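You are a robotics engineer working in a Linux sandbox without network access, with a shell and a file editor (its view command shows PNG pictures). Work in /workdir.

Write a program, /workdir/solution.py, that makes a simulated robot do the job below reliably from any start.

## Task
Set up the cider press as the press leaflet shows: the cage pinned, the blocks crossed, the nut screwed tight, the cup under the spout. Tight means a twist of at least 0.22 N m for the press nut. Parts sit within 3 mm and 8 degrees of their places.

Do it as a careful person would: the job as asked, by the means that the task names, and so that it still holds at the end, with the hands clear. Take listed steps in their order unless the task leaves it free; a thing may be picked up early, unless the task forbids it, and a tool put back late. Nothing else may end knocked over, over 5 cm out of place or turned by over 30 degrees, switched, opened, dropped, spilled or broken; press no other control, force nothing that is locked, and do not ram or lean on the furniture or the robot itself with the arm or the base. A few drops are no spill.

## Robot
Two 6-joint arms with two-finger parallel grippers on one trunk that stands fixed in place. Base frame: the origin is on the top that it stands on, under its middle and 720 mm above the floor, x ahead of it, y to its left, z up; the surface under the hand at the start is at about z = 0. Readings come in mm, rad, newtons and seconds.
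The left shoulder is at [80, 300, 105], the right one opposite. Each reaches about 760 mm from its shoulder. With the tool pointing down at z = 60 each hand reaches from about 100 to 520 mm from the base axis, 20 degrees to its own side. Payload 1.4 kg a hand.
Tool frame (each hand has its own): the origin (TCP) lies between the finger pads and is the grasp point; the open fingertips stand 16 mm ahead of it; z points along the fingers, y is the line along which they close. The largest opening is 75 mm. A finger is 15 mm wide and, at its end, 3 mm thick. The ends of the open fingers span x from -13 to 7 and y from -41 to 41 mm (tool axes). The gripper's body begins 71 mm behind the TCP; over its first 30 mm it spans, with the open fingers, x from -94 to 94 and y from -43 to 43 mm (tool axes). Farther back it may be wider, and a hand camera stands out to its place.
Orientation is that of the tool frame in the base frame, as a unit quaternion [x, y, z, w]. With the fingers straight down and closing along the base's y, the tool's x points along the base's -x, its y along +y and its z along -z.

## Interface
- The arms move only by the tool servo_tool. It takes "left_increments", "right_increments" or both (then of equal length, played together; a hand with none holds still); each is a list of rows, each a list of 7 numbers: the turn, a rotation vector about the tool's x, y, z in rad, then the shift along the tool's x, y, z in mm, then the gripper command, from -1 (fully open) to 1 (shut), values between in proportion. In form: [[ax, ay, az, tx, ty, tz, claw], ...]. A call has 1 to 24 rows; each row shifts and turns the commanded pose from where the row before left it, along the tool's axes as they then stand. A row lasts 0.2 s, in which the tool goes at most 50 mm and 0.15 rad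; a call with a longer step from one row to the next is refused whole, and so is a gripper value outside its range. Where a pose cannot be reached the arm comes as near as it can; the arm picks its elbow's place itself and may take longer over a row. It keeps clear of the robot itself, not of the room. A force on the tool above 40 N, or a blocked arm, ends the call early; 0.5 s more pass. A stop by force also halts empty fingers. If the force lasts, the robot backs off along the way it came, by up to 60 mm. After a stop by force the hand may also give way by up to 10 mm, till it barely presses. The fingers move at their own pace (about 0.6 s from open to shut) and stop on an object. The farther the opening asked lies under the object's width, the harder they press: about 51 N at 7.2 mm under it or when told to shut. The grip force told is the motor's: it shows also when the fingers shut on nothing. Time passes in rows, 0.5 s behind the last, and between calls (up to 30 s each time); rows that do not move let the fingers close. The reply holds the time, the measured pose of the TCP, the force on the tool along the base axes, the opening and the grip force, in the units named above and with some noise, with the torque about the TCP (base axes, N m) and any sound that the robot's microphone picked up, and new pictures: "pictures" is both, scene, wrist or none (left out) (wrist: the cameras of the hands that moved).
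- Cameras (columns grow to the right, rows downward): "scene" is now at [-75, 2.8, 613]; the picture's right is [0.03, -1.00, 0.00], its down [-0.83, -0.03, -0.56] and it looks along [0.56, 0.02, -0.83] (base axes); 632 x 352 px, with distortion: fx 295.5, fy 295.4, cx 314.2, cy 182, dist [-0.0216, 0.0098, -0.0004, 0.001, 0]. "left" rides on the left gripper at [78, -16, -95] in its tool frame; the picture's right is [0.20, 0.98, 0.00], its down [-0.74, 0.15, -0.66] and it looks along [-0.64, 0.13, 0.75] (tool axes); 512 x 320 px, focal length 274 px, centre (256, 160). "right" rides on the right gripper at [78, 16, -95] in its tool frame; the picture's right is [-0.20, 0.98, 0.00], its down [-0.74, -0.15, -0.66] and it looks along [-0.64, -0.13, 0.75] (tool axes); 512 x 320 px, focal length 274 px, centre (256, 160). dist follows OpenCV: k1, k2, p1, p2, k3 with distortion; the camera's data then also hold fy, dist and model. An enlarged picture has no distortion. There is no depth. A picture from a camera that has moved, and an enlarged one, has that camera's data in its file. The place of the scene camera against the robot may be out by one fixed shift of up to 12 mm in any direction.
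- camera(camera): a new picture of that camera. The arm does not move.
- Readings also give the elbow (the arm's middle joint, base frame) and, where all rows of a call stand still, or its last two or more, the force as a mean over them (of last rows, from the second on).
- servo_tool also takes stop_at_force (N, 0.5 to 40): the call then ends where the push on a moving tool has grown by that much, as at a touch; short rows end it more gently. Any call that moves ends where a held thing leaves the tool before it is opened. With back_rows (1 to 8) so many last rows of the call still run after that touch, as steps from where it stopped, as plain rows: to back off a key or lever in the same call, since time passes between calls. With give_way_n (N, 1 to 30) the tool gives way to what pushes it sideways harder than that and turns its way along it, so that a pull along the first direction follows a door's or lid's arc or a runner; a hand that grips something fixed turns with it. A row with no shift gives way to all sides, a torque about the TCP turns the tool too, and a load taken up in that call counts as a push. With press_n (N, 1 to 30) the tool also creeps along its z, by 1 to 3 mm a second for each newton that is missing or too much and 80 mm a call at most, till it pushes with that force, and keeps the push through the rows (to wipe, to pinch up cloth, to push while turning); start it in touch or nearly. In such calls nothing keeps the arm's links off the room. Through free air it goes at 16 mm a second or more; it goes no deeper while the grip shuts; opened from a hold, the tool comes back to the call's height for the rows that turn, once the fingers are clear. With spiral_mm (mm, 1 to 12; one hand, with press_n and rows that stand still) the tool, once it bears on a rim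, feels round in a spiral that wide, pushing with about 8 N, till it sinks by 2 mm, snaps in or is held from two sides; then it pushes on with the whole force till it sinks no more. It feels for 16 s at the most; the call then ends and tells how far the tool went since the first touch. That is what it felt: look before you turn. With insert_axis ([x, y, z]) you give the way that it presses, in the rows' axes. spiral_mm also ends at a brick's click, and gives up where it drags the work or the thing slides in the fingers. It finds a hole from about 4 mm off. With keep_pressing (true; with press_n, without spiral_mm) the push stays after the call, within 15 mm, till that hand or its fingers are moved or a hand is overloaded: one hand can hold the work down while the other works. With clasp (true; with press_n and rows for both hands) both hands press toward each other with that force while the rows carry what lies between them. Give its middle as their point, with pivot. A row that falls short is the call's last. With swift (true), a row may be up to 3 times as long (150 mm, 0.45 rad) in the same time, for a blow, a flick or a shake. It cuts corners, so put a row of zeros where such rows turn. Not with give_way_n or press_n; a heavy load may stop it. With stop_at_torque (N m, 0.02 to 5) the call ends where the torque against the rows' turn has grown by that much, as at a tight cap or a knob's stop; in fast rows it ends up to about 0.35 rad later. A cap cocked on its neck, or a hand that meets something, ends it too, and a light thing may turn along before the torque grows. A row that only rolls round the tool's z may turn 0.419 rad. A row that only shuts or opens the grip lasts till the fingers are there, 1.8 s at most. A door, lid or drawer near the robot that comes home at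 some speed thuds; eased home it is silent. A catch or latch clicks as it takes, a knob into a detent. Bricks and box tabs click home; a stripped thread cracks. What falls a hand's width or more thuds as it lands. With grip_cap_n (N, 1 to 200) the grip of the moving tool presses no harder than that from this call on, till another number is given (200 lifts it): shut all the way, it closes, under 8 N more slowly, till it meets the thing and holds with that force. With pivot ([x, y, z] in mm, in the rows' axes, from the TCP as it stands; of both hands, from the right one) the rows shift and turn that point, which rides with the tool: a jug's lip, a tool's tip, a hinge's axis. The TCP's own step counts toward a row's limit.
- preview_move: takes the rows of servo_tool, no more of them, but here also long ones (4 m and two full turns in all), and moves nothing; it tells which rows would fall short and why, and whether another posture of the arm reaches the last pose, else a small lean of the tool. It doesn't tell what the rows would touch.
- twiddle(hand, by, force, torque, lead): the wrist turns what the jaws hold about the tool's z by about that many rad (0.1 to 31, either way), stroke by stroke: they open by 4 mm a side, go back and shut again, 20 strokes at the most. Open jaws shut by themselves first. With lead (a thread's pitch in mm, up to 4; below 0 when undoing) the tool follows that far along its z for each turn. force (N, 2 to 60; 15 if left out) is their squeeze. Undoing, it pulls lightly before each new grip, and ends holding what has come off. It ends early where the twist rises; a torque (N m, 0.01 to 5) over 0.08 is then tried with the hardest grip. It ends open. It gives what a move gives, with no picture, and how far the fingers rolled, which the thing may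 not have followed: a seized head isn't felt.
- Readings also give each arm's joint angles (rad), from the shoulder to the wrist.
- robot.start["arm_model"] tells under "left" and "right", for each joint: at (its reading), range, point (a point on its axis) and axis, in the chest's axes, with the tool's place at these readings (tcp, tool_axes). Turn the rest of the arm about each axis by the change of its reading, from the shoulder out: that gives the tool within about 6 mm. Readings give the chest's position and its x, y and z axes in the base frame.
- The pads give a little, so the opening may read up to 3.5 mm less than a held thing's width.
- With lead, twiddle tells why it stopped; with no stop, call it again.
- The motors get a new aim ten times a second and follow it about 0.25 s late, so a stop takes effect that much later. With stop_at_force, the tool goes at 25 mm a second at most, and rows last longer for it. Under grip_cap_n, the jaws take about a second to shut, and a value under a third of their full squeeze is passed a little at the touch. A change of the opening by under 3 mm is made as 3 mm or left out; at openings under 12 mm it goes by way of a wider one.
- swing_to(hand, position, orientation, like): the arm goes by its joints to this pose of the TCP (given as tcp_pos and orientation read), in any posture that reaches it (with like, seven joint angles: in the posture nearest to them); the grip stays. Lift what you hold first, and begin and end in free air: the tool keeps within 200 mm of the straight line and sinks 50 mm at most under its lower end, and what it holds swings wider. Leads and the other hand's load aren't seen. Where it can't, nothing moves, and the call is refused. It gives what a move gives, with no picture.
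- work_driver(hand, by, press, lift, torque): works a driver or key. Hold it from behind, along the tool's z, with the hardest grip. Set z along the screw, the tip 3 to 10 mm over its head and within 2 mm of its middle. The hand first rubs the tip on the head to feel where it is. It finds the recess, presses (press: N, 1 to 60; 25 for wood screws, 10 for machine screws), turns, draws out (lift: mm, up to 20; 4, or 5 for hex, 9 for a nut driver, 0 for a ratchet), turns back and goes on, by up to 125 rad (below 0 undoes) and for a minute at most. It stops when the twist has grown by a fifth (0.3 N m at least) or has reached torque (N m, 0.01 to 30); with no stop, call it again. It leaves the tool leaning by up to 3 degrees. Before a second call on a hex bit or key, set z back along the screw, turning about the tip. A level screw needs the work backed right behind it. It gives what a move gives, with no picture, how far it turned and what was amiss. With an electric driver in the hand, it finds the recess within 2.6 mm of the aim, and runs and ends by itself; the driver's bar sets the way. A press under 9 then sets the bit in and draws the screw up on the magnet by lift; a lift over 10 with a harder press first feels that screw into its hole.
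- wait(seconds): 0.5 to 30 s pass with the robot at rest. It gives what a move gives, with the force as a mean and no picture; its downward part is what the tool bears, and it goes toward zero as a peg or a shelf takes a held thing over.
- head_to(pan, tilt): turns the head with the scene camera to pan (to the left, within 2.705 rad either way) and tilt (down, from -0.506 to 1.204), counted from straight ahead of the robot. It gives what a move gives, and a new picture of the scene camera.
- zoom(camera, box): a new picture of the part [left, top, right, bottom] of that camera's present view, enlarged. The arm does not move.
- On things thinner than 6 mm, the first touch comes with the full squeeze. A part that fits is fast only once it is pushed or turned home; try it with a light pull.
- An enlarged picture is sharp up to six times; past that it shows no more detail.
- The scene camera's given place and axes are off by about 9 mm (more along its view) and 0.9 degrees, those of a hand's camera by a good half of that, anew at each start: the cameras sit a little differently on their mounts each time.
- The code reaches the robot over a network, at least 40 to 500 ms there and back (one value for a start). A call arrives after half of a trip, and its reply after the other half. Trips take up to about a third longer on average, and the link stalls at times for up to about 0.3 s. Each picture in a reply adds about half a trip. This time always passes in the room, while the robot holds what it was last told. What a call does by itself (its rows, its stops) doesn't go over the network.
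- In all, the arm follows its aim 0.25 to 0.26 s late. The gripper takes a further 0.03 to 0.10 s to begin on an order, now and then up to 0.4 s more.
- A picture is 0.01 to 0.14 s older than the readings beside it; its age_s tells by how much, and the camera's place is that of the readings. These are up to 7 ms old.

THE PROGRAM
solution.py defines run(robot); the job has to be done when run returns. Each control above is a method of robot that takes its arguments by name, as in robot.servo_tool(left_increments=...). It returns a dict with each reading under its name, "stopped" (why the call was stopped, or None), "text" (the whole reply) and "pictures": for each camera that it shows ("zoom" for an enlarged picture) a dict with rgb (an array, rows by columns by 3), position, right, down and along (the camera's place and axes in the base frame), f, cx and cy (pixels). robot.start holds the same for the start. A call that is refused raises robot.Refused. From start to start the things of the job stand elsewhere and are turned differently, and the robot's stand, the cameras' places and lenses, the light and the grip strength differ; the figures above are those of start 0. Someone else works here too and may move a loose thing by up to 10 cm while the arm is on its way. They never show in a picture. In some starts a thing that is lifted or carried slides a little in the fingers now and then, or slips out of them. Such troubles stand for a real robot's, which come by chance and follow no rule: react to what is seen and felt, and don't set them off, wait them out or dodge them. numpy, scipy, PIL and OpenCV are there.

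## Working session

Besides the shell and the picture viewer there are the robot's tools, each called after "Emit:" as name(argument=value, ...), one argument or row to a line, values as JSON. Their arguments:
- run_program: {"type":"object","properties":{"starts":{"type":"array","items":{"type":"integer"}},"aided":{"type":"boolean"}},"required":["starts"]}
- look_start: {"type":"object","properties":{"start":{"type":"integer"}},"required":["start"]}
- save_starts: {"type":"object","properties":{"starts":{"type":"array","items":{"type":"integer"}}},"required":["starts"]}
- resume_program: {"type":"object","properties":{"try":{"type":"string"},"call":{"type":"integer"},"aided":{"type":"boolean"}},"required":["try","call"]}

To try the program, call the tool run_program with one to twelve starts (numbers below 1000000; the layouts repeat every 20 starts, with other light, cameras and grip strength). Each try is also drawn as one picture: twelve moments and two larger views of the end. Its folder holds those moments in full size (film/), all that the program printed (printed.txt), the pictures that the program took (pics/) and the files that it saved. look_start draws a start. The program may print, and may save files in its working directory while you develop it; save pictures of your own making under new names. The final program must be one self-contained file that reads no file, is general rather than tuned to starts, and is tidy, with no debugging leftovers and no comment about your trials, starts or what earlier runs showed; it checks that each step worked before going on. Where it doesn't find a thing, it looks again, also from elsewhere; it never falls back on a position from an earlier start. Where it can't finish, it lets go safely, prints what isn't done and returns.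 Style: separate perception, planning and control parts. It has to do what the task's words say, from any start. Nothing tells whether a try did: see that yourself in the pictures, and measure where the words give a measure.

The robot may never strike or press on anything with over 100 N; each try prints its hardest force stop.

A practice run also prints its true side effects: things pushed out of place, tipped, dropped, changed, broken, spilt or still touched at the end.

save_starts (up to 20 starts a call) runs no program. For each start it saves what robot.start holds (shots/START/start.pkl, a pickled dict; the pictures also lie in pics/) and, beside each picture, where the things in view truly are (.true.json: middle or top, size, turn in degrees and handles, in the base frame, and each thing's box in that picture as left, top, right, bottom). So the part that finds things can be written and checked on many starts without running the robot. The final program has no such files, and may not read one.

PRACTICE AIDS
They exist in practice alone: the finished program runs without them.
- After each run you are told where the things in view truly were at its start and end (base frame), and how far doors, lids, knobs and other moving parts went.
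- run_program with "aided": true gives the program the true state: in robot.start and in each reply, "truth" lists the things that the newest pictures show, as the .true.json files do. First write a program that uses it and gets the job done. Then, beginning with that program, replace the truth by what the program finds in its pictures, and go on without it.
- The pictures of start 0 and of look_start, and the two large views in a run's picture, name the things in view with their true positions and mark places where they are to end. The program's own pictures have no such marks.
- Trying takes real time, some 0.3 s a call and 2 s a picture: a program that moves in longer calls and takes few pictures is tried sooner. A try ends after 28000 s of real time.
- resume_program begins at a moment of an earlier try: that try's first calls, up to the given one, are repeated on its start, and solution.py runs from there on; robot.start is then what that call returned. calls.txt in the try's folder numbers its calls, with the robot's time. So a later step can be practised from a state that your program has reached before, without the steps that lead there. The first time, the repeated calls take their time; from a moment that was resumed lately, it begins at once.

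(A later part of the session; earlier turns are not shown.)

```bash
cd /workdir; cat src/i_skills.py
```

```text
# ======================================================================================
# Control: taking, putting and screwing, guided by the pictures
# ======================================================================================

SEATED_TWIST, MOST_TWIST = 0.25, 0.62  # N m, beyond the joints' own friction
HUB_SQUEEZE = 46.0  # N; with this the pads slip round the nut's hub at about twice the twist that is asked
LAST_TURN = 0.55  # rad; about twice as far as a seated nut still follows the pads


class Skills:
    def __init__(self, world, watcher, planner, arms):
        self.world, self.watcher, self.planner, self.arms = world, watcher, planner, arms
        self.origin = []  # the place on the table that the load came from, if it did
        self.source = (np.eye(4), False)  # the tool's pose when it took the load; whether that was a part of the press

    # ---- getting about

    def go(self, hand, q):
        other = next(h for h in SIDE if h != hand)
        for mover, goal in ((other, PARK), (hand, q)):
            if not self.planner.parked(mover) if goal is PARK else abs(self.world.joints(mover) - goal).max() > 0.01:
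                self.arms.travel(mover, self.planner.route(mover, goal, self.arms.load[mover]))

    def go_to(self, hand, T):
        if joint_room(self.planner.posture(hand, T)) < -0.02:
            raise Trouble("a pose is out of reach")
        self.go(hand, inverse(hand, T))

    def park(self):
        self.go("left", PARK)

    def unfold(self):
        """From the start, both arms go up and back, out of the head's view."""
        world, arms = self.world, self.arms
        for hand in SIDE:
            arms.follow(hand, [(shifted(world.read[hand], 70 * UP) @ pose(R=ry(-0.45)), FAST)])
            arms.travel(hand, [(world.joints(hand) + (PARK - world.joints(hand)) * n / 12, 1.0) for n in range(1, 13)])

    def withdraw(self, hand):
        """Takes a hand up from whatever it is at. A load that has hardly left its place stays there."""
        world, arms, thing = self.world, self.arms, self.arms.load[hand]
        if not self.planner.parked(hand):
            arms.relax(hand)
            if thing and arms.miss(hand, self.source[0], 1) < 9:
                arms.glide(hand, self.source[:1], SLOW)
                arms.release(hand, arms.width[hand] + RELEASE_ROOM)
                thing.fitted = self.source[1]
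            elif not thing and arms.claw[hand] == 1 and world.gap[hand] > 3:
                arms.move_fingers(hand, world.gap[hand] + 10)
            arms.travel(hand, [(raised(hand, world.joints(hand), height), 0.2) for height in (20, 40)])

    def back_off(self, hand, near):
        """Takes the fingers out by way of a near pose, to where the hand's camera sees what they have left."""
        hover = self.planner.hover_pose(hand, near, round(self.world.gap[hand]), self.planner.obstacles(hand))
        self.arms.glide(hand, [near, hover], 9)

    def look_from(self, hand, point, distance=330.0):
        """Brings a hand's camera to see a point and gives its picture; None if there is no such view."""
        q = self.planner.view(hand, np.array(point, float), distance)
        if q is not None:
            self.arms.set_gap(hand, 75)
            self.go(hand, q)
            return self.watcher.hand_picture(hand)

    def fail(self, hand, tool, why):
        """Gives up a move. The planner then prefers other poses of the tool, and the arm's place is checked anew."""
        self.planner.shunned.append((hand, tool))
        self.world.distrust(hand)
        raise Trouble(why)

    # ---- taking

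    def grasp(self, hand, thing, grip, squeeze):
        """Brings the open fingers round a thing, looking on the way, and shuts them."""
        world, arms, name = self.world, self.arms, thing.kind.name
        planned = world.pose(thing)

        def check_place():
            if thing.lost or norm((world.pose(thing) - planned)[:3, 3]) > 14:
                raise Trouble(f"the {name} is not where it was")

        if world.doubt(hand, planned @ grip.tool) > 4:
            if picture := self.look_from(hand, world.centre(thing), 260):
                self.watcher.observe(picture, [thing], most=8)
                check_place()
        wide = grip.opening(PICK_ROOM)
        arms.set_gap(hand, wide)
        try:
            self.go_to(hand, self.planner.hover_pose(hand, near_pose(world.pose(thing), grip), wide, self.planner.obstacles(hand)))
        except Trouble as trouble:
            self.fail(hand, planned @ grip.tool, str(trouble))
        self.watcher.look(hand, [thing])
        check_place()
        arms.glide(hand, [near_pose(world.pose(thing), grip)])
        shown = self.watcher.sees(hand, thing)
        check_place()
        T = world.pose(thing)
        if not shown:
            self.fail(hand, T @ grip.tool, f"the {name} does not show before the fingers")
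        if self.planner.pick_site(thing, [10 * UP]).clearance(hand, grip, T) < -3.5:
            raise Trouble(f"there is no room for the fingers at the {name}")
        arrived = arms.settle(hand, near_pose(T, grip), 2.0, 25)
        if not arrived or arms.glide(hand, [T @ grip.tool], SLOW, stop_at_force=TOUCH) or not arms.settle(hand, T @ grip.tool, 1.1):
            self.fail(hand, T @ grip.tool, f"the fingers did not get to the {name}")
        if not arms.shut(hand, grip, squeeze):
            self.fail(hand, T @ grip.tool, f"the fingers did not shut well on the {name}")

    def take(self, plan):
        world, arms, hand, thing = self.world, self.arms, plan.hand, plan.thing
        fitted = thing.fitted
        world.turn_frame(thing, plan.spin)
        self.grasp(hand, thing, plan.grip, CUP_SQUEEZE if thing.kind is CUP else FULL_SQUEEZE)
        self.origin, self.source = [] if fitted else [world.pose(thing)], (world.tool(hand), fitted)
        arms.take_load(hand, thing, plan.grip)
        way = [shifted(world.tool(hand), shift) for shift in reversed(plan.way)]
        if arms.glide(hand, way, 8, stop_at_force=30 if fitted else None) or norm((world.tool(hand) - way[-1])[:3, 3]) > 20:
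            raise Trouble(f"the {thing.kind.name} does not come free")
        self.watcher.look(hand, [thing])

    def drag(self, thing, hand, tool, shift):
        """Pulls a thing along the table, with a fingertip in its hole."""
        world, arms, planned = self.world, self.arms, self.world.centre(thing)
        arms.set_gap(hand, 0)
        self.go_to(hand, shifted(tool, 20 * UP))
        if not self.watcher.inspect(hand, thing) or norm(world.centre(thing) - planned) > 14:
            raise Trouble(f"the {thing.kind.name} is not where it was")
        tool = shifted(tool, world.centre(thing) - planned)
        arms.settle(hand, shifted(tool, 20 * UP), 1.0, 25)
        arms.glide(hand, [tool], SLOW)
        arms.settle(hand, tool, 0.8)
        first = world.tool(hand)
        arms.glide(hand, [shifted(first, -7 * UP), shifted(first, shift - 7 * UP)], SLOW, stop_at_force=TOUCH)
        T, gone = world.pose(thing), (world.tool(hand) - first)[:3, 3] * [1, 1, 0]
        world.turn_frame(thing, inv(T) @ (self.planner.slid(thing, gone) if norm(gone) > 35 else shifted(T, gone)))
        world.loosen(thing, 4, 0.15)
        self.back_off(hand, shifted(world.tool(hand), 30 * UP))
        if not self.watcher.inspect(hand, thing):
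            raise Trouble(f"the {thing.kind.name} did not follow the finger")

    # ---- putting

    def carrying(self, site, spin, shift):
        """The tool's pose that has the load at a site but for a shift, by the latest estimate."""
        return shifted(site.goal() @ spin, shift) @ self.arms.grip(site.thing.hand).tool

    def align(self, site, target, within, most):
        """Looks and corrects until the load is at a target, which moves with the estimate. Tells whether it got there."""
        thing, hand = site.thing, site.thing.hand
        for _ in range(3):
            self.watcher.inspect(hand, thing, site.landmarks)
            small = self.arms.miss(hand, target()) < within + 1.2
            if not self.arms.settle(hand, target(), within, most):
                return False
            if small:
                break
        return True

    def descend(self, site, spin, way, surely):
        """Carries the load along a way to a site. Gives the tool's poses at the points that it has reached."""
        hand, trail = site.thing.hand, []
        for n, shift in enumerate(way):
            target = functools.partial(self.carrying, site, spin, shift)
            precise = n > 0 and norm(shift[:2]) < 14 and (n < 2 or shift[2] < 17)
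            if n > 0 and self.arms.glide(hand, [target()], SLOW, stop_at_force=TOUCH):
                break
            if not self.align(site, target, 0.85 if precise else 1.6, 10 if n else 40):
                break
            if surely:
                self.check_load(site, site.goal() @ spin)
            trail.append(self.world.tool(hand))
        return trail

    def land(self, site, spin, exactly):
        """Sets the load on its ground. Pushed along there it would drag that too, so it is put right by small hops.
        Tells whether it is down."""
        world, arms, thing, hand = self.world, self.arms, site.thing, site.thing.hand
        target = functools.partial(self.carrying, site, spin, site.way[-1] * [1, 1, 0] + 0.3 * UP)
        arms.glide(hand, [target()], SLOW, stop_at_force=TOUCH)
        for n in range(3):
            arms.hand_over(hand)
            self.watcher.inspect(hand, thing, site.landmarks)
            if arms.above(hand, target()) > 1.6:
                arms.glide(hand, [shifted(world.tool(hand), -min(arms.above(hand, target()), 6) * UP)], SLOW, bear=False)
            if arms.above(hand, target()) > 3.2 or arms.miss(hand, target(), 0) > 7:
                return False
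            if not exactly or arms.miss(hand, target(), 0) < 1.1 + 0.25 * n:
                break
            level = shifted(target(), arms.above(hand, target()) * UP)
            arms.glide(hand, [shifted(world.tool(hand), 5 * UP), shifted(level, 5 * UP), level], CREEP)
        return True

    def lower(self, site, surely=True):
        """Brings the load down at a site. Where it meets something it backs out and tries again, aiming away from the side
        that it had strayed to. If it need not go surely to its place, it stays where it meets the ground."""
        world, arms, thing, hand = self.world, self.arms, site.thing, site.thing.hand
        index = site.best(hand, arms.grip(hand), -3.5)[1]
        if index is None:
            raise Trouble(f"the {thing.kind.name} cannot be put down as it is held")
        spin, way = site.spins[index], np.array(site.way)
        if arms.miss(hand, self.carrying(site, spin, way[0])) > 12:
            self.go_to(hand, self.carrying(site, spin, way[0]))
        for _ in range(3):
            world.loosen(thing, 1.0, 0.03)
            trail = self.descend(site, spin, way, surely)
            n = min(len(trail), len(way) - 1)
            if len(trail) == len(way) and (self.land(site, spin, surely and thing.kind not in GUIDED) or not surely):
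                return
            strayed = arms.offsets(hand, self.carrying(site, spin, site.way[n])).mean(0)[:2]
            if n > 0 and norm(strayed) < 4:
                way[n - 1:n + 1, :2] -= 0.6 * strayed.clip(-2, 2)
            world.jolt(0.5, 0.005)
            arms.relax(hand)
            arms.glide(hand, trail[::-1], 8)
        self.fail(hand, self.carrying(site, spin, 0 * UP), f"the {thing.kind.name} does not go into its place")

    def check_load(self, site, T):
        thing, hand = site.thing, site.thing.hand
        for mark in site.landmarks:
            if mark.lost or (mark.kind is PRESS and mark.misses > 1):
                raise Trouble(f"the {mark.kind.name} is not where it was")
        if thing.misses > 3 or site.clearance(hand, self.arms.grip(hand), T) < -4.5:
            raise Trouble(f"the {thing.kind.name} has slid in the fingers")

    def let_go(self, site):
        world, arms, thing, hand = self.world, self.arms, site.thing, site.thing.hand
        grip, T = arms.grip(hand), world.pose(thing)
        arms.release(hand, site.opening(hand, grip, T))
        thing.fitted = bool(site.landmarks) and thing.kind is not CUP
        self.back_off(hand, near_pose(T, grip))
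        for neighbour in site.landmarks[1:]:
            world.loosen(neighbour, 0.6)
        return self.watcher.inspect(hand, thing, site.landmarks)

    def put(self, site, surely=True):
        """Puts the load down at a site. Tells whether it shows there afterwards."""
        self.lower(site, surely)
        return self.let_go(site)

    def set_down(self, thing):
        """Puts the load back where it came from, or else on a free spot."""
        site = self.planner.aside(thing, self.arms.grip(thing.hand), self.origin)
        self.origin = []
        if not site:
            raise Trouble(f"there is no spot for the {thing.kind.name}")
        self.put(site, surely=False)

    # ---- screwing

    def note_turn(self, nut, angle, doubt):
        """Takes in that the nut has been turned clockwise."""
        nut.turns += angle / (2 * np.pi)
        self.world.turn_frame(nut, pose([0, 0, -PITCH * angle / (2 * np.pi)], rz(-angle)))
        self.world.loosen(nut, 0.2 + 0.06 * angle, [0.005, 0.005, doubt])
        self.world.jolt(0.4, 0.01)

    def stir(self, nut, angle, landmarks):
        """Runs the loose nut down its thread: one fingertip goes round and pushes a wing."""
        world, arms, (hand, R) = self.world, self.arms, self.planner.stir(nut)
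        arms.set_gap(hand, 0)
        self.go_to(hand, shifted(stirring(world.pose(nut), R, heading(world.pose(nut)) + np.pi / 2), 28 * UP))
        self.find_nut(hand, nut, landmarks)
        T = world.pose(nut)
        circle = [shifted(stirring(T, R, heading(T) + np.pi / 2 - a), -UP * PITCH * a / (2 * np.pi))
                  for a in np.linspace(0, angle + 1.3, round(6 * angle) + 8)]
        arms.settle(hand, shifted(circle[0], 28 * UP), 1.5, 90)
        if arms.glide(hand, circle[:1], SLOW, stop_at_force=TOUCH) or not arms.settle(hand, circle[0], 1.5):
            raise Trouble("the fingertip did not get between the nut's wings")
        self.note_turn(nut, angle, 0.3)
        if arms.glide(hand, circle[1:] + circle[-2:-5:-1], 9):
            raise Trouble("the fingertip was stopped on its way round")
        self.back_off(hand, shifted(circle[-4], 26 * UP))
        self.find_nut(hand, nut, landmarks)

    def stroke(self, nut, landmarks):
        """Turns the nut by its hub as far as the arm goes. Where the twist rises it goes on until the nut stays behind
        while the pads slip round it; that is kept short, as a lasting twist shifts the stack. Tells whether it is tight."""
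        world, arms, (hand, grip, spin, angle) = self.world, self.arms, self.planner.stroke(nut)
        world.turn_frame(nut, spin)
        self.grasp(hand, nut, grip, HUB_SQUEEZE)
        first = world.tool(hand)

        def turned():
            return -wrap(heading(world.tool(hand) @ inv(first)) + angle / 2) + angle / 2

        def turn(by, pace, twist):
            axis, T = pose(world.pose(nut)[:3, 3]), world.tool(hand)
            arc = [axis @ pose([0, 0, -PITCH * a / (2 * np.pi)], rz(-a)) @ inv(axis) @ T for a in np.linspace(0, by, round(8 * by) + 2)]
            return arms.glide(hand, arc[1:], pace, stop_at_torque=twist) and "torque grew" in arms.readings["stopped"]

        seated = turn(angle, TURNING, SEATED_TWIST)
        hard = seated and turn(np.clip(angle + 0.1 - turned(), 0.1, LAST_TURN), STEADY, MOST_TWIST)
        self.note_turn(nut, turned(), 0.05)
        unslipped = heading(world.pose(nut))
        arms.move_fingers(hand, grip.opening(PICK_ROOM))
        self.back_off(hand, shifted(world.tool(hand), 28 * UP))
        shown = self.find_nut(hand, nut, landmarks)
        slip = wrap(2 * (heading(world.pose(nut)) - unslipped)) / 2
        return hard or (seated and shown and 0.18 < slip < 0.9)

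    def find_nut(self, hand, nut, landmarks):
        """Looks how the nut stands after it has been turned. Tells whether it shows."""
        pictures = [self.watcher.hand_picture(hand), self.watcher.scene_picture(self.world.centre(nut), 65)]
        self.watcher.find_turn(nut, pictures)
        return any([nut in self.watcher.observe(picture, [*landmarks, nut]) for picture in pictures])
```

```bash
cd /workdir; sed -n 1,175p src/b_shapes.py
```

```text
# ======================================================================================
# Shapes: the edges that a camera sees of a thing, and the convex solids that it fills
# ======================================================================================

PLAIN, DARK, RED = 0, 1, 2  # how a face differs from what lies behind its outline


def spread_over(lengths, spacing):
    """Evenly spaced marks on a chain of edges: the edge of each and its share of that edge."""
    ends = np.cumsum(lengths)
    marks = np.arange(spacing / 2, lengths.sum() - 1e-6, spacing)
    k = np.searchsorted(ends, marks)
    return k, 1 - (ends[k] - marks) / lengths[k]


def levers(points):
    """How far the points reach from each axis."""
    return np.sqrt(((points ** 2).sum(1)[:, None] - points ** 2).max(0))


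class Solids:
    """Convex solids as arrays of corners and of face planes; each has a ball round it and a wanted slack."""

    def __init__(self, corners, planes, centres, radii, slack):
        self.corners, self.planes, self.centres, self.radii, self.slack = corners, planes, centres, radii, slack

    @staticmethod
    def padded(arrays, axis):
        size = max(a.shape[axis] for a in arrays)
        return [np.take(a, np.arange(size) % a.shape[axis], axis) for a in arrays]

    @staticmethod
    def around(clouds, slack):
        planes = [np.unique(ConvexHull(c).equations.round(4), axis=0) for c in clouds]
        centres = np.array([(c.min(0) + c.max(0)) / 2 for c in clouds])
        radii = np.array([np.linalg.norm(c - m, axis=1).max() for c, m in zip(clouds, centres)])
        return Solids(np.array(Solids.padded(clouds, 0)), np.array(Solids.padded(planes, 0)), centres, radii,
                      np.array(slack, float))

    @staticmethod
    def joined(parts):
        return Solids(np.vstack(Solids.padded([p.corners for p in parts], 1)),
                      np.vstack(Solids.padded([p.planes for p in parts], 1)), np.vstack([p.centres for p in parts]),
                      np.hstack([p.radii for p in parts]), np.hstack([p.slack for p in parts]))

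    def at(self, T):
        return Solids(apply(T, self.corners), self.planes @ inv(T), apply(T, self.centres), self.radii, self.slack)

    def gap_to(self, other, most=30.0):
        """A lower bound of the free distance between the two sets, less their slack; `most` at the most."""
        slack = self.slack[:, None] + other.slack
        apart = np.linalg.norm(self.centres[:, None] - other.centres, axis=-1) - self.radii[:, None] - other.radii
        i, k = np.nonzero(apart - slack < most)
        mine, theirs = self.planes[i], other.planes[k]
        gaps = ((theirs[..., :3] @ self.corners[i].transpose(0, 2, 1)).min(2) + theirs[..., 3]).max(1) - slack[i, k]
        near = gaps < most
        back = (mine[near, :, :3] @ other.corners[k[near]].transpose(0, 2, 1)).min(2) + mine[near, :, 3]
        return np.maximum(gaps[near], back.max(1) - slack[i, k][near]).min(initial=most)

    def hide(self, points, eye_at, margin=0.0):
        """Which points these solids, grown by the margin, hide from the eye."""
        rays = points - eye_at
        along = rays @ (self.centres - eye_at).T
        length = (rays ** 2).sum(1)[:, None]
        share = np.clip(along / length, 0, 1)
        miss = ((self.centres - eye_at) ** 2).sum(1) - 2 * share * along + share ** 2 * length
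        ray, solid = np.nonzero(miss < (self.radii + max(margin, 0)) ** 2)
        height = (self.planes[..., :3] @ eye_at + self.planes[..., 3] - margin)[solid]
        rate = (self.planes[solid, :, :3] @ rays[ray, :, None])[..., 0]
        cut = -height / np.where(abs(rate) < 1e-9, 1e-9, rate)
        enter, leave = np.where(rate < 0, cut, 0).max(1), np.where(rate >= 0, cut, 1).min(1)
        result = np.zeros(len(points), bool)
        result[ray[np.maximum(enter, 0) < np.minimum(leave, 1)]] = True
        return result

    def top_under(self, points):
        """The height of the highest solid under or over each point, and 0 where there is none."""
        side = self.planes[..., :2] @ points[:, :2].T + self.planes[..., 3:]
        rise = self.planes[..., 2:3]
        cut = -side / np.where(abs(rise) < 1e-6, 1e-6, rise)
        top, foot = np.where(rise > -1e-6, cut, np.inf).min(1), np.where(rise > -1e-6, -np.inf, cut).max(1)
        return np.where(top > foot, top, 0).max(0)


class Shape:
    def __init__(self):
        self.rows, self.clouds, self.slack = [], [], []

    def edge(self, a, b, n1, n2, weight=1.0, look=PLAIN, smooth=False):
        """An edge between faces with these normals. A smooth one shows only as an outline."""
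        self.rows.append([*a, *b, *unit(n1), *unit(n2), weight, look, smooth])

    def solid(self, corners, slack=0.0):
        self.clouds.append(np.array(corners, float))
        self.slack.append(slack)

    def brick(self, xs, ys, zs, slack=0.0):
        self.solid(list(itertools.product(xs, ys, zs)), slack)

    def cylinder(self, r, z0, z1, at=(0, 0), r1=None, slack=0.0):
        sides = 16 if r > 40 else 10
        self.solid([[at[0] + radius * math.cos(a), at[1] + radius * math.sin(a), z]
                    for a in np.arange(sides) * 2 * np.pi / sides for radius, z in ((r, z0), (r1 or r, z1))], slack)

    def prism(self, outline, z0, z1, at=np.eye(4), weights=(0.3, 1, 1), look=PLAIN, bevel=0.0, solid=True, skip=()):
        """An anticlockwise outline drawn up from z0 to z1; weights are for foot, upright and top edges."""
        P = np.array([[x, y, 0.0] for x, y in outline])
        sides = unit(np.cross(np.roll(P, -1, 0) - P, UP))

        def add(a, b, n1, n2, weight, smooth=False):
            inward = -bevel * (n1 + n2) * (not smooth)
            if weight:
                self.edge(*apply(at, [a + inward, b + inward]), at[:3, :3] @ n1, at[:3, :3] @ n2, weight, look, smooth)

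        for i in set(range(len(P))) - set(skip):
            a, b = P[i], P[(i + 1) % len(P)]
            add(a + z0 * UP, b + z0 * UP, sides[i], -UP, weights[0])
            add(a + z0 * UP, a + z1 * UP, sides[i - 1], sides[i], weights[1], sides[i - 1] @ sides[i] > 0.9)
            add(a + z1 * UP, b + z1 * UP, sides[i], UP, weights[2])
        if solid:
            self.solid(apply(at, np.vstack([P + z0 * UP, P + z1 * UP])))

    def box(self, x0, x1, y0, y1, z0, z1, **style):
        self.prism([(x0, y0), (x1, y0), (x1, y1), (x0, y1)], z0, z1, **style)

    def lathe(self, profile, at=(0, 0), look=PLAIN, arc=(0, 2 * np.pi), steps=32, outline=1.0):
        """The edges of a turned body. The profile (radius, z, weight of that rim) runs out, up and in again."""
        P = np.array(profile, float)
        angles = np.linspace(*arc, steps + 1)
        along = np.diff(P[:, :2], axis=0)
        normals = unit(np.stack([along[:, 1], -along[:, 0]], 1))
        half = (angles[1] - angles[0]) / 2

        def turned(r, z, a):
            return np.array([r * math.cos(a), r * math.sin(a), z])

        centre = np.array([*at, 0.0])
        for a, b in zip(angles, angles[1:]):
            for i, (r, z, weight) in enumerate(P):
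                if 0 < i < len(P) - 1 and weight:
                    mean = r * (1 + half ** 2 / 3)
                    self.edge(centre + turned(mean, z, a), centre + turned(mean, z, b),
                              turned(*normals[i - 1], a + half), turned(*normals[i], a + half), weight, look)
                if i < len(P) - 1 and outline and normals[i, 0] > 0.6 and abs(along[i, 1]) > 3.5:
                    self.edge(centre + turned(r, z, a), centre + turned(*P[i + 1, :2], a),
                              turned(*normals[i], a - half), turned(*normals[i], a + half), outline, look, True)

    def finish(self):
        self.rows = rows = np.array(self.rows, float).reshape(-1, 15)
        self.a, self.b, self.n1, self.n2 = (rows[:, i:i + 3] for i in (0, 3, 6, 9))
        self.weight, self.look, self.smooth = rows[:, 12], rows[:, 13].astype(int), rows[:, 14] > 0
        self.solids = Solids.around(self.clouds, self.slack)
        every = np.vstack(self.clouds)
        self.hull = every[ConvexHull(every).vertices]
        self.centre = (every.min(0) + every.max(0)) / 2
        self.radius = np.linalg.norm(every - self.centre, axis=1).max()
        self.levers = levers(every - self.centre)
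        k, share = spread_over(np.linalg.norm(self.b - self.a, axis=1), 4.0)
        self.skin = np.vstack([self.hull, self.a[k] + share[:, None] * (self.b - self.a)[k]])
        return self


class Group:
    """Several shapes, each at its pose, taken as one."""

    def __init__(self, members):
        self.a, self.b = (np.vstack([apply(T, getattr(s, end)) for s, T in members]) for end in "ab")
        self.n1, self.n2 = (np.vstack([getattr(s, n) @ T[:3, :3].T for s, T in members]) for n in ("n1", "n2"))
        self.weight, self.look, self.smooth = (np.hstack([getattr(s, name) for s, _ in members])
                                               for name in ("weight", "look", "smooth"))
        self.solids = Solids.joined([s.solids.at(T) for s, T in members])
        self.centre = self.a.mean(0)
        self.radius = np.linalg.norm(self.a - self.centre, axis=1).max()
```

```bash
cd /workdir; sed -n 395,450p src/b_shapes.py; grep -n "falls" src/*.py; cat dev/why.py; cat dev/moves2.py; cat dev/moves.py
```

```text
def fingers_shape(gap):
    return Group([(FINGERS[side], pose([0, side * gap / 2, 0])) for side in (1, -1)])


@functools.lru_cache(64)
def gripper_solids(hand, gap):
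    return Solids.joined([fingers_shape(gap).solids, PALMS[hand]])


def arm_solids(hand, q):
    return Solids.joined([link.at(F) for link, F in zip(LINKS, link_frames(hand, q))])


class Kind:
    """A sort of thing.

    weight: in N, where it bends the arm; folds: how often it looks the same in a full turn (0: it is round);
    lean: how far it may tilt on a board's edge;
    falls: its directions that may point down after a fall; tips: those with which it tips upright when it is let go,
    or else onto its side; mark: the edges that tell it from a look-alike;
    colour: a test on its brightness, redness and yellowness against its surroundings;
    cell and contrast: how coarsely it is searched for.
    """

    def __init__(self, name, shape, weight=0.0, folds=1, count=1, lean=0.0, falls=(), tips=(), mark=None, colour=None,
                 cell=3.0, contrast=0.05):
        self.name, self.shape, self.weight, self.folds, self.count = name, shape, weight, folds, count
        self.lean, self.falls, self.tips, self.mark, self.colour = lean, falls, tips, mark, colour
        self.cell, self.contrast = cell, contrast


def half_kind(name, eye):
    return Kind(name, half_shape(*eye), 1.8, lean=0.3, falls=[(0, 1, 0), (0, -1, -0.1), (0, 0, 1)],
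                tips=[(0, -0.5, -0.87), (0, 0.42, -0.9), (0, 0.94, 0.34)], mark=eyes_shape(Shape(), *eye))


PRESS = Kind("press", press_shape(), mark=spout_shape(Shape()))
LEAFLET = Kind("leaflet", leaflet_shape(), colour=lambda b, r, y: b - r - y > 0.3, cell=6.0, contrast=0.25)
LOW_HALF, HIGH_HALF = half_kind("low-eyed half", LOW_EYE), half_kind("high-eyed half", HIGH_EYE)
PIN = Kind("pin", pin_shape(), folds=0, count=2, falls=[(1, 0, -0.1)], colour=lambda b, r, y: math.hypot(r, y) > 0.15)
LID = Kind("lid", lid_shape(), count=2, lean=0.2, falls=[(0, -0.6, 0.8)], tips=[(0, -0.75, -0.66)])
BLOCK = Kind("block", block_shape(), folds=2, count=4, lean=0.26, falls=[(1, 0, 0)], colour=lambda b, r, y: abs(r) > 0.08)
PLATE = Kind("plate", plate_shape(), 3.8, folds=2, lean=0.3, colour=lambda b, r, y: r > 0.3)
WASHER = Kind("washer", washer_shape(), 0.6, folds=0, lean=0.65, falls=[(1, 0, 0)],
              colour=lambda b, r, y: math.hypot(r, y) > 0.15)
NUT = Kind("nut", nut_shape(), 1.7, folds=2, lean=0.5, falls=[(0, 1, 0), (0, 0, 1)], tips=[(0, -0.5, -0.87), (0, 0.88, 0.47)],
           colour=lambda b, r, y: b < -0.25)
CUP = Kind("cup", cup_shape(), folds=0, lean=0.45, falls=[(1, 0, -0.05), (0, 0, 1)], tips=[(0.55, 0, -0.84), (0.97, 0, 0.24)])
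CAGE_BOARD = Kind("cage board", cage_board_shape())
BLOCK_BOARD = Kind("block board", block_board_shape())
HALVES, BOARDS = (HIGH_HALF, LOW_HALF), (CAGE_BOARD, BLOCK_BOARD)
PARTS = HALVES + (PLATE, NUT, CUP, BLOCK, LID, WASHER, PIN)
KINDS = (PRESS, LEAFLET) + PARTS + BOARDS
src/b_shapes.py:413:    falls: its directions that may point down after a fall; tips: those with which it tips upright when it is let go,
src/b_shapes.py:419:    def __init__(self, name, shape, weight=0.0, folds=1, count=1, lean=0.0, falls=(), tips=(), mark=None, colour=None,
src/b_shapes.py:422:        self.lean, self.falls, self.tips, self.mark, self.colour = lean, falls, tips, mark, colour
src/b_shapes.py:427:    return Kind(name, half_shape(*eye), 1.8, lean=0.3, falls=[(0, 1, 0), (0, -1, -0.1), (0, 0, 1)],
src/b_shapes.py:434:PIN = Kind("pin", pin_shape(), folds=0, count=2, falls=[(1, 0, -0.1)], colour=lambda b, r, y: math.hypot(r, y) > 0.15)
src/b_shapes.py:435:LID = Kind("lid", lid_shape(), count=2, lean=0.2, falls=[(0, -0.6, 0.8)], tips=[(0, -0.75, -0.66)])
src/b_shapes.py:436:BLOCK = Kind("block", block_shape(), folds=2, count=4, lean=0.26, falls=[(1, 0, 0)], colour=lambda b, r, y: abs(r) > 0.08)
src/b_shapes.py:438:WASHER = Kind("washer", washer_shape(), 0.6, folds=0, lean=0.65, falls=[(1, 0, 0)],
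src/b_shapes.py:440:NUT = Kind("nut", nut_shape(), 1.7, folds=2, lean=0.5, falls=[(0, 1, 0), (0, 0, 1)], tips=[(0, -0.5, -0.87), (0, 0.88, 0.47)],
src/b_shapes.py:442:CUP = Kind("cup", cup_shape(), folds=0, lean=0.45, falls=[(1, 0, -0.05), (0, 0, 1)], tips=[(0.55, 0, -0.84), (0.97, 0, 0.24)])
src/d_search.py:113:    return [rz(2 * np.pi * n / count) @ lean @ facing_down(down) for down in kind.falls for lean in leans for n in range(count)]
src/d_search.py:174:        if fallen and kind.falls:
"""why.py RUN CALL KIND: why a loose thing has no plan"""
import sys; exec(open('/workdir/dev/state.py').read())
import collections
R,J,LOG,EV=state(sys.argv[1],int(sys.argv[2])); W,P=J.world,J.planner; kind=BY[sys.argv[3]]
step=[s for s in J.steps if s.kind is kind and not J.occupant(s)][0]
for t in J.loose(kind):
    T=W.pose(t); print(W.centre(t),'yaw %.0f tilt %.0f'%(np.degrees(heading(T)),np.degrees(tilt(T))))
    for least in (USUAL_ROOM,SCANT_ROOM):
        P.least_room=least; pick=P.pick_site(t); place=J.site(step,t)
        for name,site in (('pick',pick),('place',place)):
            for hand in SIDE:
                ch=[g for h,g in P.choices(t) if h==hand]; re=[(site.reach(hand,g),g) for g in ch if site.reach(hand,g)]
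                cl=[max(site.clearance(hand,g,site.poses[i]) for c,i in r) for r,g in re]
                print(' ',least,name,hand,'grips',len(ch),'reach',len(re),'best clearance %.1f'%max(cl,default=-99),'ok',sum(c>least for c in cl))
        p=J.plan(step); print('  plan',p and (p.cost,p.spot is not None),'spots',len(list(P.spots(t))))
import sys; exec(open('/workdir/dev/moves.py').read().rsplit("if __name__",1)[0])
bad=[b for k in (1,2) for b in pickle.load(open(f'/workdir/tmp/moves{k}.pkl','rb'))]; rows=[]
for sid,k,shift,which,how in bad:
    R,J,t,step=case(sid,k,shift,which); P,W=J.planner,J.world; P.least_room=SCANT_ROOM
    d=P.drag(t) if t.kind in (PLATE,WASHER,NUT) and how=='none' else None
    rows.append((t.kind.name,'%d(%d,%d,%d)y%d%s%s'%(sid,*W.centre(t),np.degrees(heading(W.pose(t)))%180,' scant'*(how=='scant'),' drag'*bool(d))))
for n in sorted({r[0] for r in rows}): print(n,' | '.join(r[1] for r in rows if r[0]==n))
"""moves.py SEED N: loose things shifted by 3..10 cm at their step; which of them have no grip. Saves the cases."""
import sys; exec(open('/workdir/dev/fake.py').read().split("if __name__")[0])
def table_ok(p): return (abs(p[:,1])<612).all() and (p[:,0]<648).all() and (p[:,0]+abs(p[:,1])*0.9<1010).all()
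def settle(W,t,T):
    """rests it on board or table: level where it can, else on three points"""
    sk=t.shape.skin; best=None
    for a,lean in [(0,0)]+[(a,l) for l in (0.06,0.12,0.2) for a in np.arange(8)*np.pi/4]:
        X=pose(apply(T,t.shape.centre),rot(lean*rz(a)[0])@rz(heading(T)))@pose(-t.shape.centre); p=apply(X,sk)
        X=shifted(X,-UP*(p[:,2]-W.ground(p)).min()); z=apply(X,t.shape.centre)[2]
        if best is None or z<best[0]-0.2: best=(z,X)
    return best[1]
def case(sid,k,shift,which):
    R,J=setup(sid); W=J.world
    for h in SIDE: R.T[h]=forward(h,PARK); W.arm_at(h,R.T[h],PARK)
    W.filter.cov*=1e-4; press=W.pose(J.press()); step=J.steps[k]
    ts=W.of_kind(step.kind)
    if not ts: return None
    t=ts[which%len(ts)]
    for s in J.steps[:k]:
        o=([x for x in J.loose(s.kind) if x is not t] or [W.add(s.kind,np.eye(4))])[0]; W.filter.value[o]=press@s.place; o.fitted=True
    T=settle(W,t,shifted(W.pose(t),[*shift,0])); p=apply(T,t.shape.skin)
    others=Solids.joined([STAND]+[W.solids(o) for o in W.things if o is not t and o.kind not in BOARDS]+[arm_solids(h,PARK) for h in SIDE])
    if not table_ok(p) or t.shape.solids.at(shifted(T,UP)).gap_to(others,5)<1 or W.ground(p).max()>18 : return None
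    W.filter.value[t]=T
    return R,J,t,step
if __name__=='__main__':
    rng=np.random.default_rng(int(sys.argv[1])); bad=[]; n={}
    for _ in range(int(sys.argv[2])):
        sid,k,which=rng.integers(20),rng.choice([0,1,4,5,6,7,8,9,10,11,12,13]),rng.integers(4); a,d=rng.uniform(0,6.3),rng.uniform(30,100); shift=d*np.array([np.cos(a),np.sin(a)])
        c=case(sid,k,shift,which)
        if not c: continue
        R,J,t,step=c; P=J.planner; name=t.kind.name; n.setdefault(name,[0,0,0])[0]+=1
        if P.taking(P.pick_site(t)): continue
        n[name][1]+=1; P.least_room=SCANT_ROOM
        if P.taking(P.pick_site(t)): bad.append((sid,k,shift,which,'scant')); continue
        n[name][2]+=1; bad.append((sid,k,shift,which,'none'))
    pickle.dump(bad,open(f'/workdir/tmp/moves{sys.argv[1]}.pkl','wb')); print(n)
```

```bash
cd /workdir; cat src/f_watch.py
```

```text
# ======================================================================================
# Perception: taking pictures, following known things and finding missing ones
# ======================================================================================

TABLE = ((40, -580), (660, 580))
SPOTS = np.array([[x, y, 15.0] for x in range(100, 600, 40) for y in range(-540, 541, 40)])
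MODEL_ERROR = {LEAFLET: 3.0, CAGE_BOARD: 1.2, BLOCK_BOARD: 2.5, CUP: 0.4}
GOOD_MATCH = 0.42
LIKELY_FIND, FAIR_FIND, GOOD_FIND, SURE_FIND = 0.48, 0.56, 0.64, 0.7


class Watcher:
    def __init__(self, robot, world):
        self.robot, self.world = robot, world
        self.scene = robot.start["pictures"]["scene"]
        self.unseen, self.fallen = SPOTS, set()

    # ---- pictures

    def aim_head(self):
        self.scene = self.robot.head_to(pan=0.0, tilt=1.0)["pictures"]["scene"]

    def zoom(self, middle, half_width):
        height, width = self.scene["rgb"].shape[:2]
        half = np.array([1, height / width]) * min(half_width, width / 2)
        middle = np.clip(middle, half, [width, height] - half)
        return self.robot.zoom(camera="scene", box=[float(v) for v in (*(middle - half), *(middle + half))])["pictures"]["zoom"]

    def scene_picture(self, point, radius):
        """An enlarged view of a ball round a point."""
        view = Picture(self.scene, "scene")
        middle, depth = view.project(self.world.eye(view), point)
        return Picture(self.zoom(middle, max(1.8 * radius * view.f / depth, view.width / 12)), "scene")

    def table_picture(self):
        height, width = self.scene["rgb"].shape[:2]
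        middle, f = np.array([width, height]) / 2, self.scene["f"]
        spots = [(u * wide, v) for v, wide in ((-0.3, 0.85), (0.13, 1)) for u in (-0.68, 0.68, 0)]
        return merged_picture([self.zoom(middle, width / 2)] + [self.zoom(middle + f * np.array(s), 0.44 * f) for s in spots])

    def hand_picture(self, hand):
        picture = Picture(self.robot.camera(camera=hand)["pictures"][hand], hand)
        self.world.take_picture(picture)
        return picture

    def robot_blockers(self, picture):
        world, own = self.world, picture.camera
        if own == "scene":
            return [(world.robot_solids(), 2 + max(world.doubt(hand) for hand in SIDE) / 2)]
        return [(fingers_shape(world.gap[own]).solids.at(world.tool(own)), 1.5),
                (world.robot_solids([hand for hand in SIDE if hand != own]), 6)]

    # ---- following known things

    def calibrate(self, picture):
        """The fingers in a hand's own picture tell how the camera sits on the hand."""
        world, hand = self.world, picture.camera
        eye, tool = world.eye(picture), world.tool(hand)
        terms = [((hand, "mount"), -adjoint(inv(tool) @ eye))]
        fit = Fit(fingers_shape(world.gap[hand]), tool, picture, eye, world.filter.spread(terms) + variances(0.3, 0.002))
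        if fit.match > GOOD_MATCH:
            world.measure(terms, fit, picture, 0.3)

    def anchor(self, picture):
        """The arms' feet in the head's picture tell how that camera stands to the arms."""
        world, eye = self.world, self.world.eye(picture)
        terms = [(key, -J) for key, J in world.eye_terms(picture)]
        fit = Fit(FEET, np.eye(4), picture, eye, world.filter.spread(terms), self.robot_blockers(picture))
        if fit.match > GOOD_MATCH:
            world.measure(terms, fit, picture, 0.6)

    def observe(self, picture, focus=(), most=5):
        """Corrects the estimate by a picture. Returns the things that it clearly shows; marks those that it lacks."""
        world, robot = self.world, self.robot_blockers(picture)
        eye, size = world.eye(picture), {}
        for thing in (thing for thing in world.things if not thing.lost):
            pixels, depth = picture.project(eye, apply(world.pose(thing), thing.shape.skin[::5]))
            inside = pixels[picture.holds(pixels) & (depth > 20)]
            if len(inside) > 2 and thing.kind is not LEAFLET:
                size[thing] = np.ptp(inside, axis=0).sum() / (4 if thing.kind in BOARDS else 1)
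        others = sorted((thing for thing in size if thing not in focus and size[thing] > 45), key=lambda t: -size[t])
        chosen = others[:max(most - len(focus), 2)] + [thing for thing in focus if thing in size]
        self.register(picture, [thing for thing in size if not thing.hand], robot)
        for thing in sorted(chosen, key=lambda t: (t in focus and not t.fitted, -size[t])):
            thing.shown = self.follow(thing, picture, robot + self.neighbours(thing, size), thing in focus)
        return [thing for thing in chosen if thing.shown]

    def neighbours(self, thing, things):
        return [(Solids.joined([self.world.solids(t) for t in things if t is not thing and not t.lost] + [STAND]), -0.3)]

    def register(self, picture, things, blockers):
        """Where the eye's place is still in doubt, all things in view are first matched as one."""
        world, eye = self.world, self.world.eye(picture)
        if not things:
            return
        anchor = min(things, key=lambda thing: norm(world.centre(thing) - apply(eye, [0, 0, 200])))
        T, terms = world.pose(anchor), world.seen_terms(anchor, picture)
        cov = world.filter.spread(terms)
        if np.trace(about(-anchor.shape.centre, cov)[:3, :3]) > 7 ** 2:
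            group = Group([(thing.shape, inv(T) @ world.pose(thing)) for thing in things])
            fit = Fit(group, T, picture, eye, cov, blockers)
            if fit.match > 0.25:
                world.measure(terms, fit, picture, 1.5)

    def leeways(self, thing, picture):
        """How far off a part may be sought, as (shift, turn). A held one is not where other things' edges would mislead."""
        if not thing.hand:
            return [(4, None)]
        hemmed = self.world.solids(thing).gap_to(self.neighbours(thing, self.world.things)[0][0], 8) < 6
        return [] if hemmed or (picture.camera == "scene" and thing.shown) else [(3, 0.12), (8, 0.3)]

    def follow(self, thing, picture, blockers, closely):
        """Fits one thing; one that is watched closely is also sought a little way off. Tells whether it shows."""
        world = self.world
        if thing.kind in PARTS:
            world.loosen(thing, 0.15)
        T, eye, terms = world.pose(thing), world.eye(picture), world.seen_terms(thing, picture)
        cov = world.filter.spread(terms) + world.slack(thing, 0.5)
        fit = Fit(thing.shape, T, picture, eye, cov, blockers)
        samples = fit.samples
        if len(samples) < 16:
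            return False
        share = len(samples) / samples.in_view * samples.framed
        for wider in self.leeways(thing, picture) if closely and thing.kind in PARTS and share > 0.2 else ():
            if fit.match < 0.62:
                again = Fit(thing.shape, T, picture, eye, cov + world.slack(thing, *wider), blockers)
                if again.match > max(fit.match + 0.1 + 0.05 * thing.fitted, 0.5):
                    thing.seated = False
                    world.loosen(thing, *wider)
                    fit = again
        if thing.kind.colour and not (thing.hand or thing.fitted or thing.kind.colour(*fit.samples.tint(picture))):
            fit.match *= 0.65
        thing.share = share
        if share > 0.3 and fit.match < 0.25:
            thing.misses += 1
            if thing.kind in PARTS and not (thing.hand or thing.turns):
                thing.lost |= share > 0.4 and (fit.match < 0.15 or not thing.fitted)
        if fit.match < GOOD_MATCH - 0.08 * (thing.kind not in PARTS) or (not closely and len(samples) < 30 and share < 0.6):
            return False
        world.measure(terms, fit, picture, MODEL_ERROR.get(thing.kind, 0.25))
        thing.misses = 0
        if closely and share > 0.65:
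            self.count_staves(thing, picture, blockers)
        return True

    def count_staves(self, thing, picture, blockers):
        """A cage half looks much the same when it is turned by a stave; its eyes tell which is right."""
        if thing.kind in HALVES and picture.camera == "scene":
            world, T, eye = self.world, self.world.pose(thing), self.world.eye(picture)
            fits = [Fit(thing.shape, T @ pose(R=rz(n * np.pi / 9)), picture, eye, world.slack(thing, 1.5), blockers, shifts=False)
                    for n in (0, 1, -1)]
            scores = [fit.match + 0.2 * mark_shows(thing.kind, fit.pose, picture, eye, blockers) for fit in fits]
            if max(scores) > scores[0] + 0.05:
                world.turn_frame(thing, inv(T) @ fits[np.argmax(scores)].pose)
                world.loosen(thing, 1.5)

    def look(self, hand, focus=()):
        return self.observe(self.hand_picture(hand), focus)

    def zoom_on(self, point, radius, focus=()):
        return self.observe(self.scene_picture(point, radius), focus)

    def sees(self, hand, thing):
        """Tells whether a hand's camera shows a thing where it is believed to be. If the arm's place is well known,
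        the head's camera may stand in."""
        return thing in self.look(hand, [thing]) or (
            self.world.doubt(hand) < 2.5 and thing in self.zoom_on(self.world.centre(thing), thing.shape.radius + 25, [thing]))

    def inspect(self, hand, thing, landmarks=()):
        """Looks at a thing from two sides, with a hand and with the head. Tells whether either shows it."""
        focus = [*landmarks, thing]
        return thing in self.look(hand, focus) + self.zoom_on(self.world.centre(thing), thing.shape.radius + 25, focus)

    def find_turn(self, thing, pictures):
        """Finds how a thing with two folds has been turned about its axis. A picture counts by how much of it it shows."""
        world, T, cov = self.world, self.world.pose(thing), variances([1.5, 1.5, 2], [0.02, 0.02, 0.12])
        fits, votes = [], []
        for picture in pictures:
            blockers = self.robot_blockers(picture) + self.neighbours(thing, world.things)
            fits.append([Fit(thing.shape, T @ pose(R=rz(a)), picture, world.eye(picture), cov, blockers, shifts=False)
                         for a in np.arange(16) * np.pi / 16])
            scores, shares = np.array([(fit.score, fit.seen * fit.samples.framed) for fit in fits[-1]]).T
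            votes.append((scores - np.average(scores, weights=shares + 1e-6)) * shares)
        angle = np.sum(votes, axis=0).argmax()
        best = fits[np.argmax(votes, axis=0)[angle]][angle]
        if best.match > GOOD_MATCH and best.seen * best.samples.framed > 0.3:
            world.turn_frame(thing, pose(R=rz(heading(inv(T) @ best.pose))))
            world.loosen(thing, 0.2, [0, 0, 0.06])

    # ---- finding missing things

    def missing(self):
        return [kind for kind in KINDS if sum(not thing.doubted for thing in self.world.of_kind(kind)) < kind.count]

    def survey(self):
        """Checks all known things in a picture of the whole table and searches it for the others."""
        world, picture = self.world, self.table_picture()
        if not world.things:
            self.anchor(picture)
        world.things = [thing for thing in world.things if thing.fitted or not thing.lost]
        for thing in world.things:
            thing.lost, thing.share = False, 0.0
        shown = self.observe(picture, world.things)
        gone = [thing for thing in world.of_kind(*PARTS) if thing.lost or (thing.share > 0.4 and not thing.fitted)]
        gone += [press for press in world.of_kind(PRESS) if press.misses > 2]
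        gone = [thing for thing in gone if not (thing in shown or thing.hand)]
        self.fallen |= {thing.kind for thing in gone if thing.fitted}
        world.things = [thing for thing in world.things if thing not in gone]
        self.unseen = SPOTS
        self.search(picture, TABLE)

    def search_fall(self, point):
        """Looks round a place over which something has fallen; by the press it may lie on top of other things."""
        by_press = any(norm((self.world.pose(press)[:3, 3] - point)[:2]) < 170 for press in self.world.of_kind(PRESS))
        self.search(self.scene_picture(point * [1, 1, 0] + 50 * UP, 140), (point[:2] - 150, point[:2] + 150),
                    (0, 50, 110, 155) if by_press else (0,))

    def search(self, picture, box, floors=(0,)):
        world, eye, robot = self.world, self.world.eye(picture), self.robot_blockers(picture)
        known = [STAND] + [world.solids(thing) for thing in world.things if thing.kind not in BOARDS]
        box = np.clip(box, *TABLE)
        finder = Finder(picture, eye, box, robot + [(solids, -0.3) for solids in known], floors)
        found = []
        for kinds, least, tilted in ((KINDS[:-2], GOOD_FIND, False), (KINDS, LIKELY_FIND, True)):
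            for kind in kinds:
                while kind in self.missing() and (thing := self.find(finder, kind, least, tilted)):
                    found.append(thing)
        for thing in sorted(found, key=lambda t: t.kind in PARTS):
            if len(floors) == 1 or all(norm((world.centre(thing) - world.pose(p)[:3, 3])[:2]) > 110 for p in world.of_kind(PRESS)):
                world.rest(thing)
        spots = self.unseen
        covered = ~picture.holds(picture.project(eye, spots)[0], 25) | ((spots[:, :2] < box[0]) | (spots[:, :2] > box[1])).any(1)
        for solids, margin in finder.blockers:
            covered |= solids.hide(spots, eye[:3, 3], margin + 10)
        taken = Solids.joined([STAND] + [world.solids(thing) for thing in world.of_kind(PRESS, LEAFLET)]).top_under(spots) > 0
        self.unseen = spots[covered & ~taken]

    def find(self, finder, kind, least, tilted):
        """Adds one more thing of a kind if the picture has one; if all are there, in place of a doubted one."""
        world, picture, known = self.world, finder.picture, self.world.of_kind(kind)
        fit = finder.best(kind, [world.centre(thing) for thing in known], tilted or kind in self.fallen, kind in self.fallen)
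        rival = min(known, key=lambda thing: (not thing.doubted, thing.evidence)) if len(known) == kind.count else None
        if fit.evidence < least or (rival and fit.evidence < max(rival.evidence + 0.05, FAIR_FIND)):
            return None
        if rival:
            world.things.remove(rival)
        if kind in HALVES and not world.of_kind(*HALVES):
            kind = max(HALVES, key=lambda half: finder.mark(half, fit.pose))
        thing = world.add(kind, world.eye(picture) @ inv(finder.eye) @ fit.pose)
        thing.evidence, thing.doubted = fit.evidence, kind in PARTS and fit.evidence < FAIR_FIND
        fit.drive = fit.drive - fit.information @ fit.twist
        world.measure(world.seen_terms(thing, picture), fit, picture, MODEL_ERROR.get(kind, 0.25))
        self.count_staves(thing, picture, finder.blockers)
        if kind not in BOARDS:
            finder.explain(kind.shape.solids.at(finder.eye @ inv(world.eye(picture)) @ world.pose(thing)))
        return thing
```

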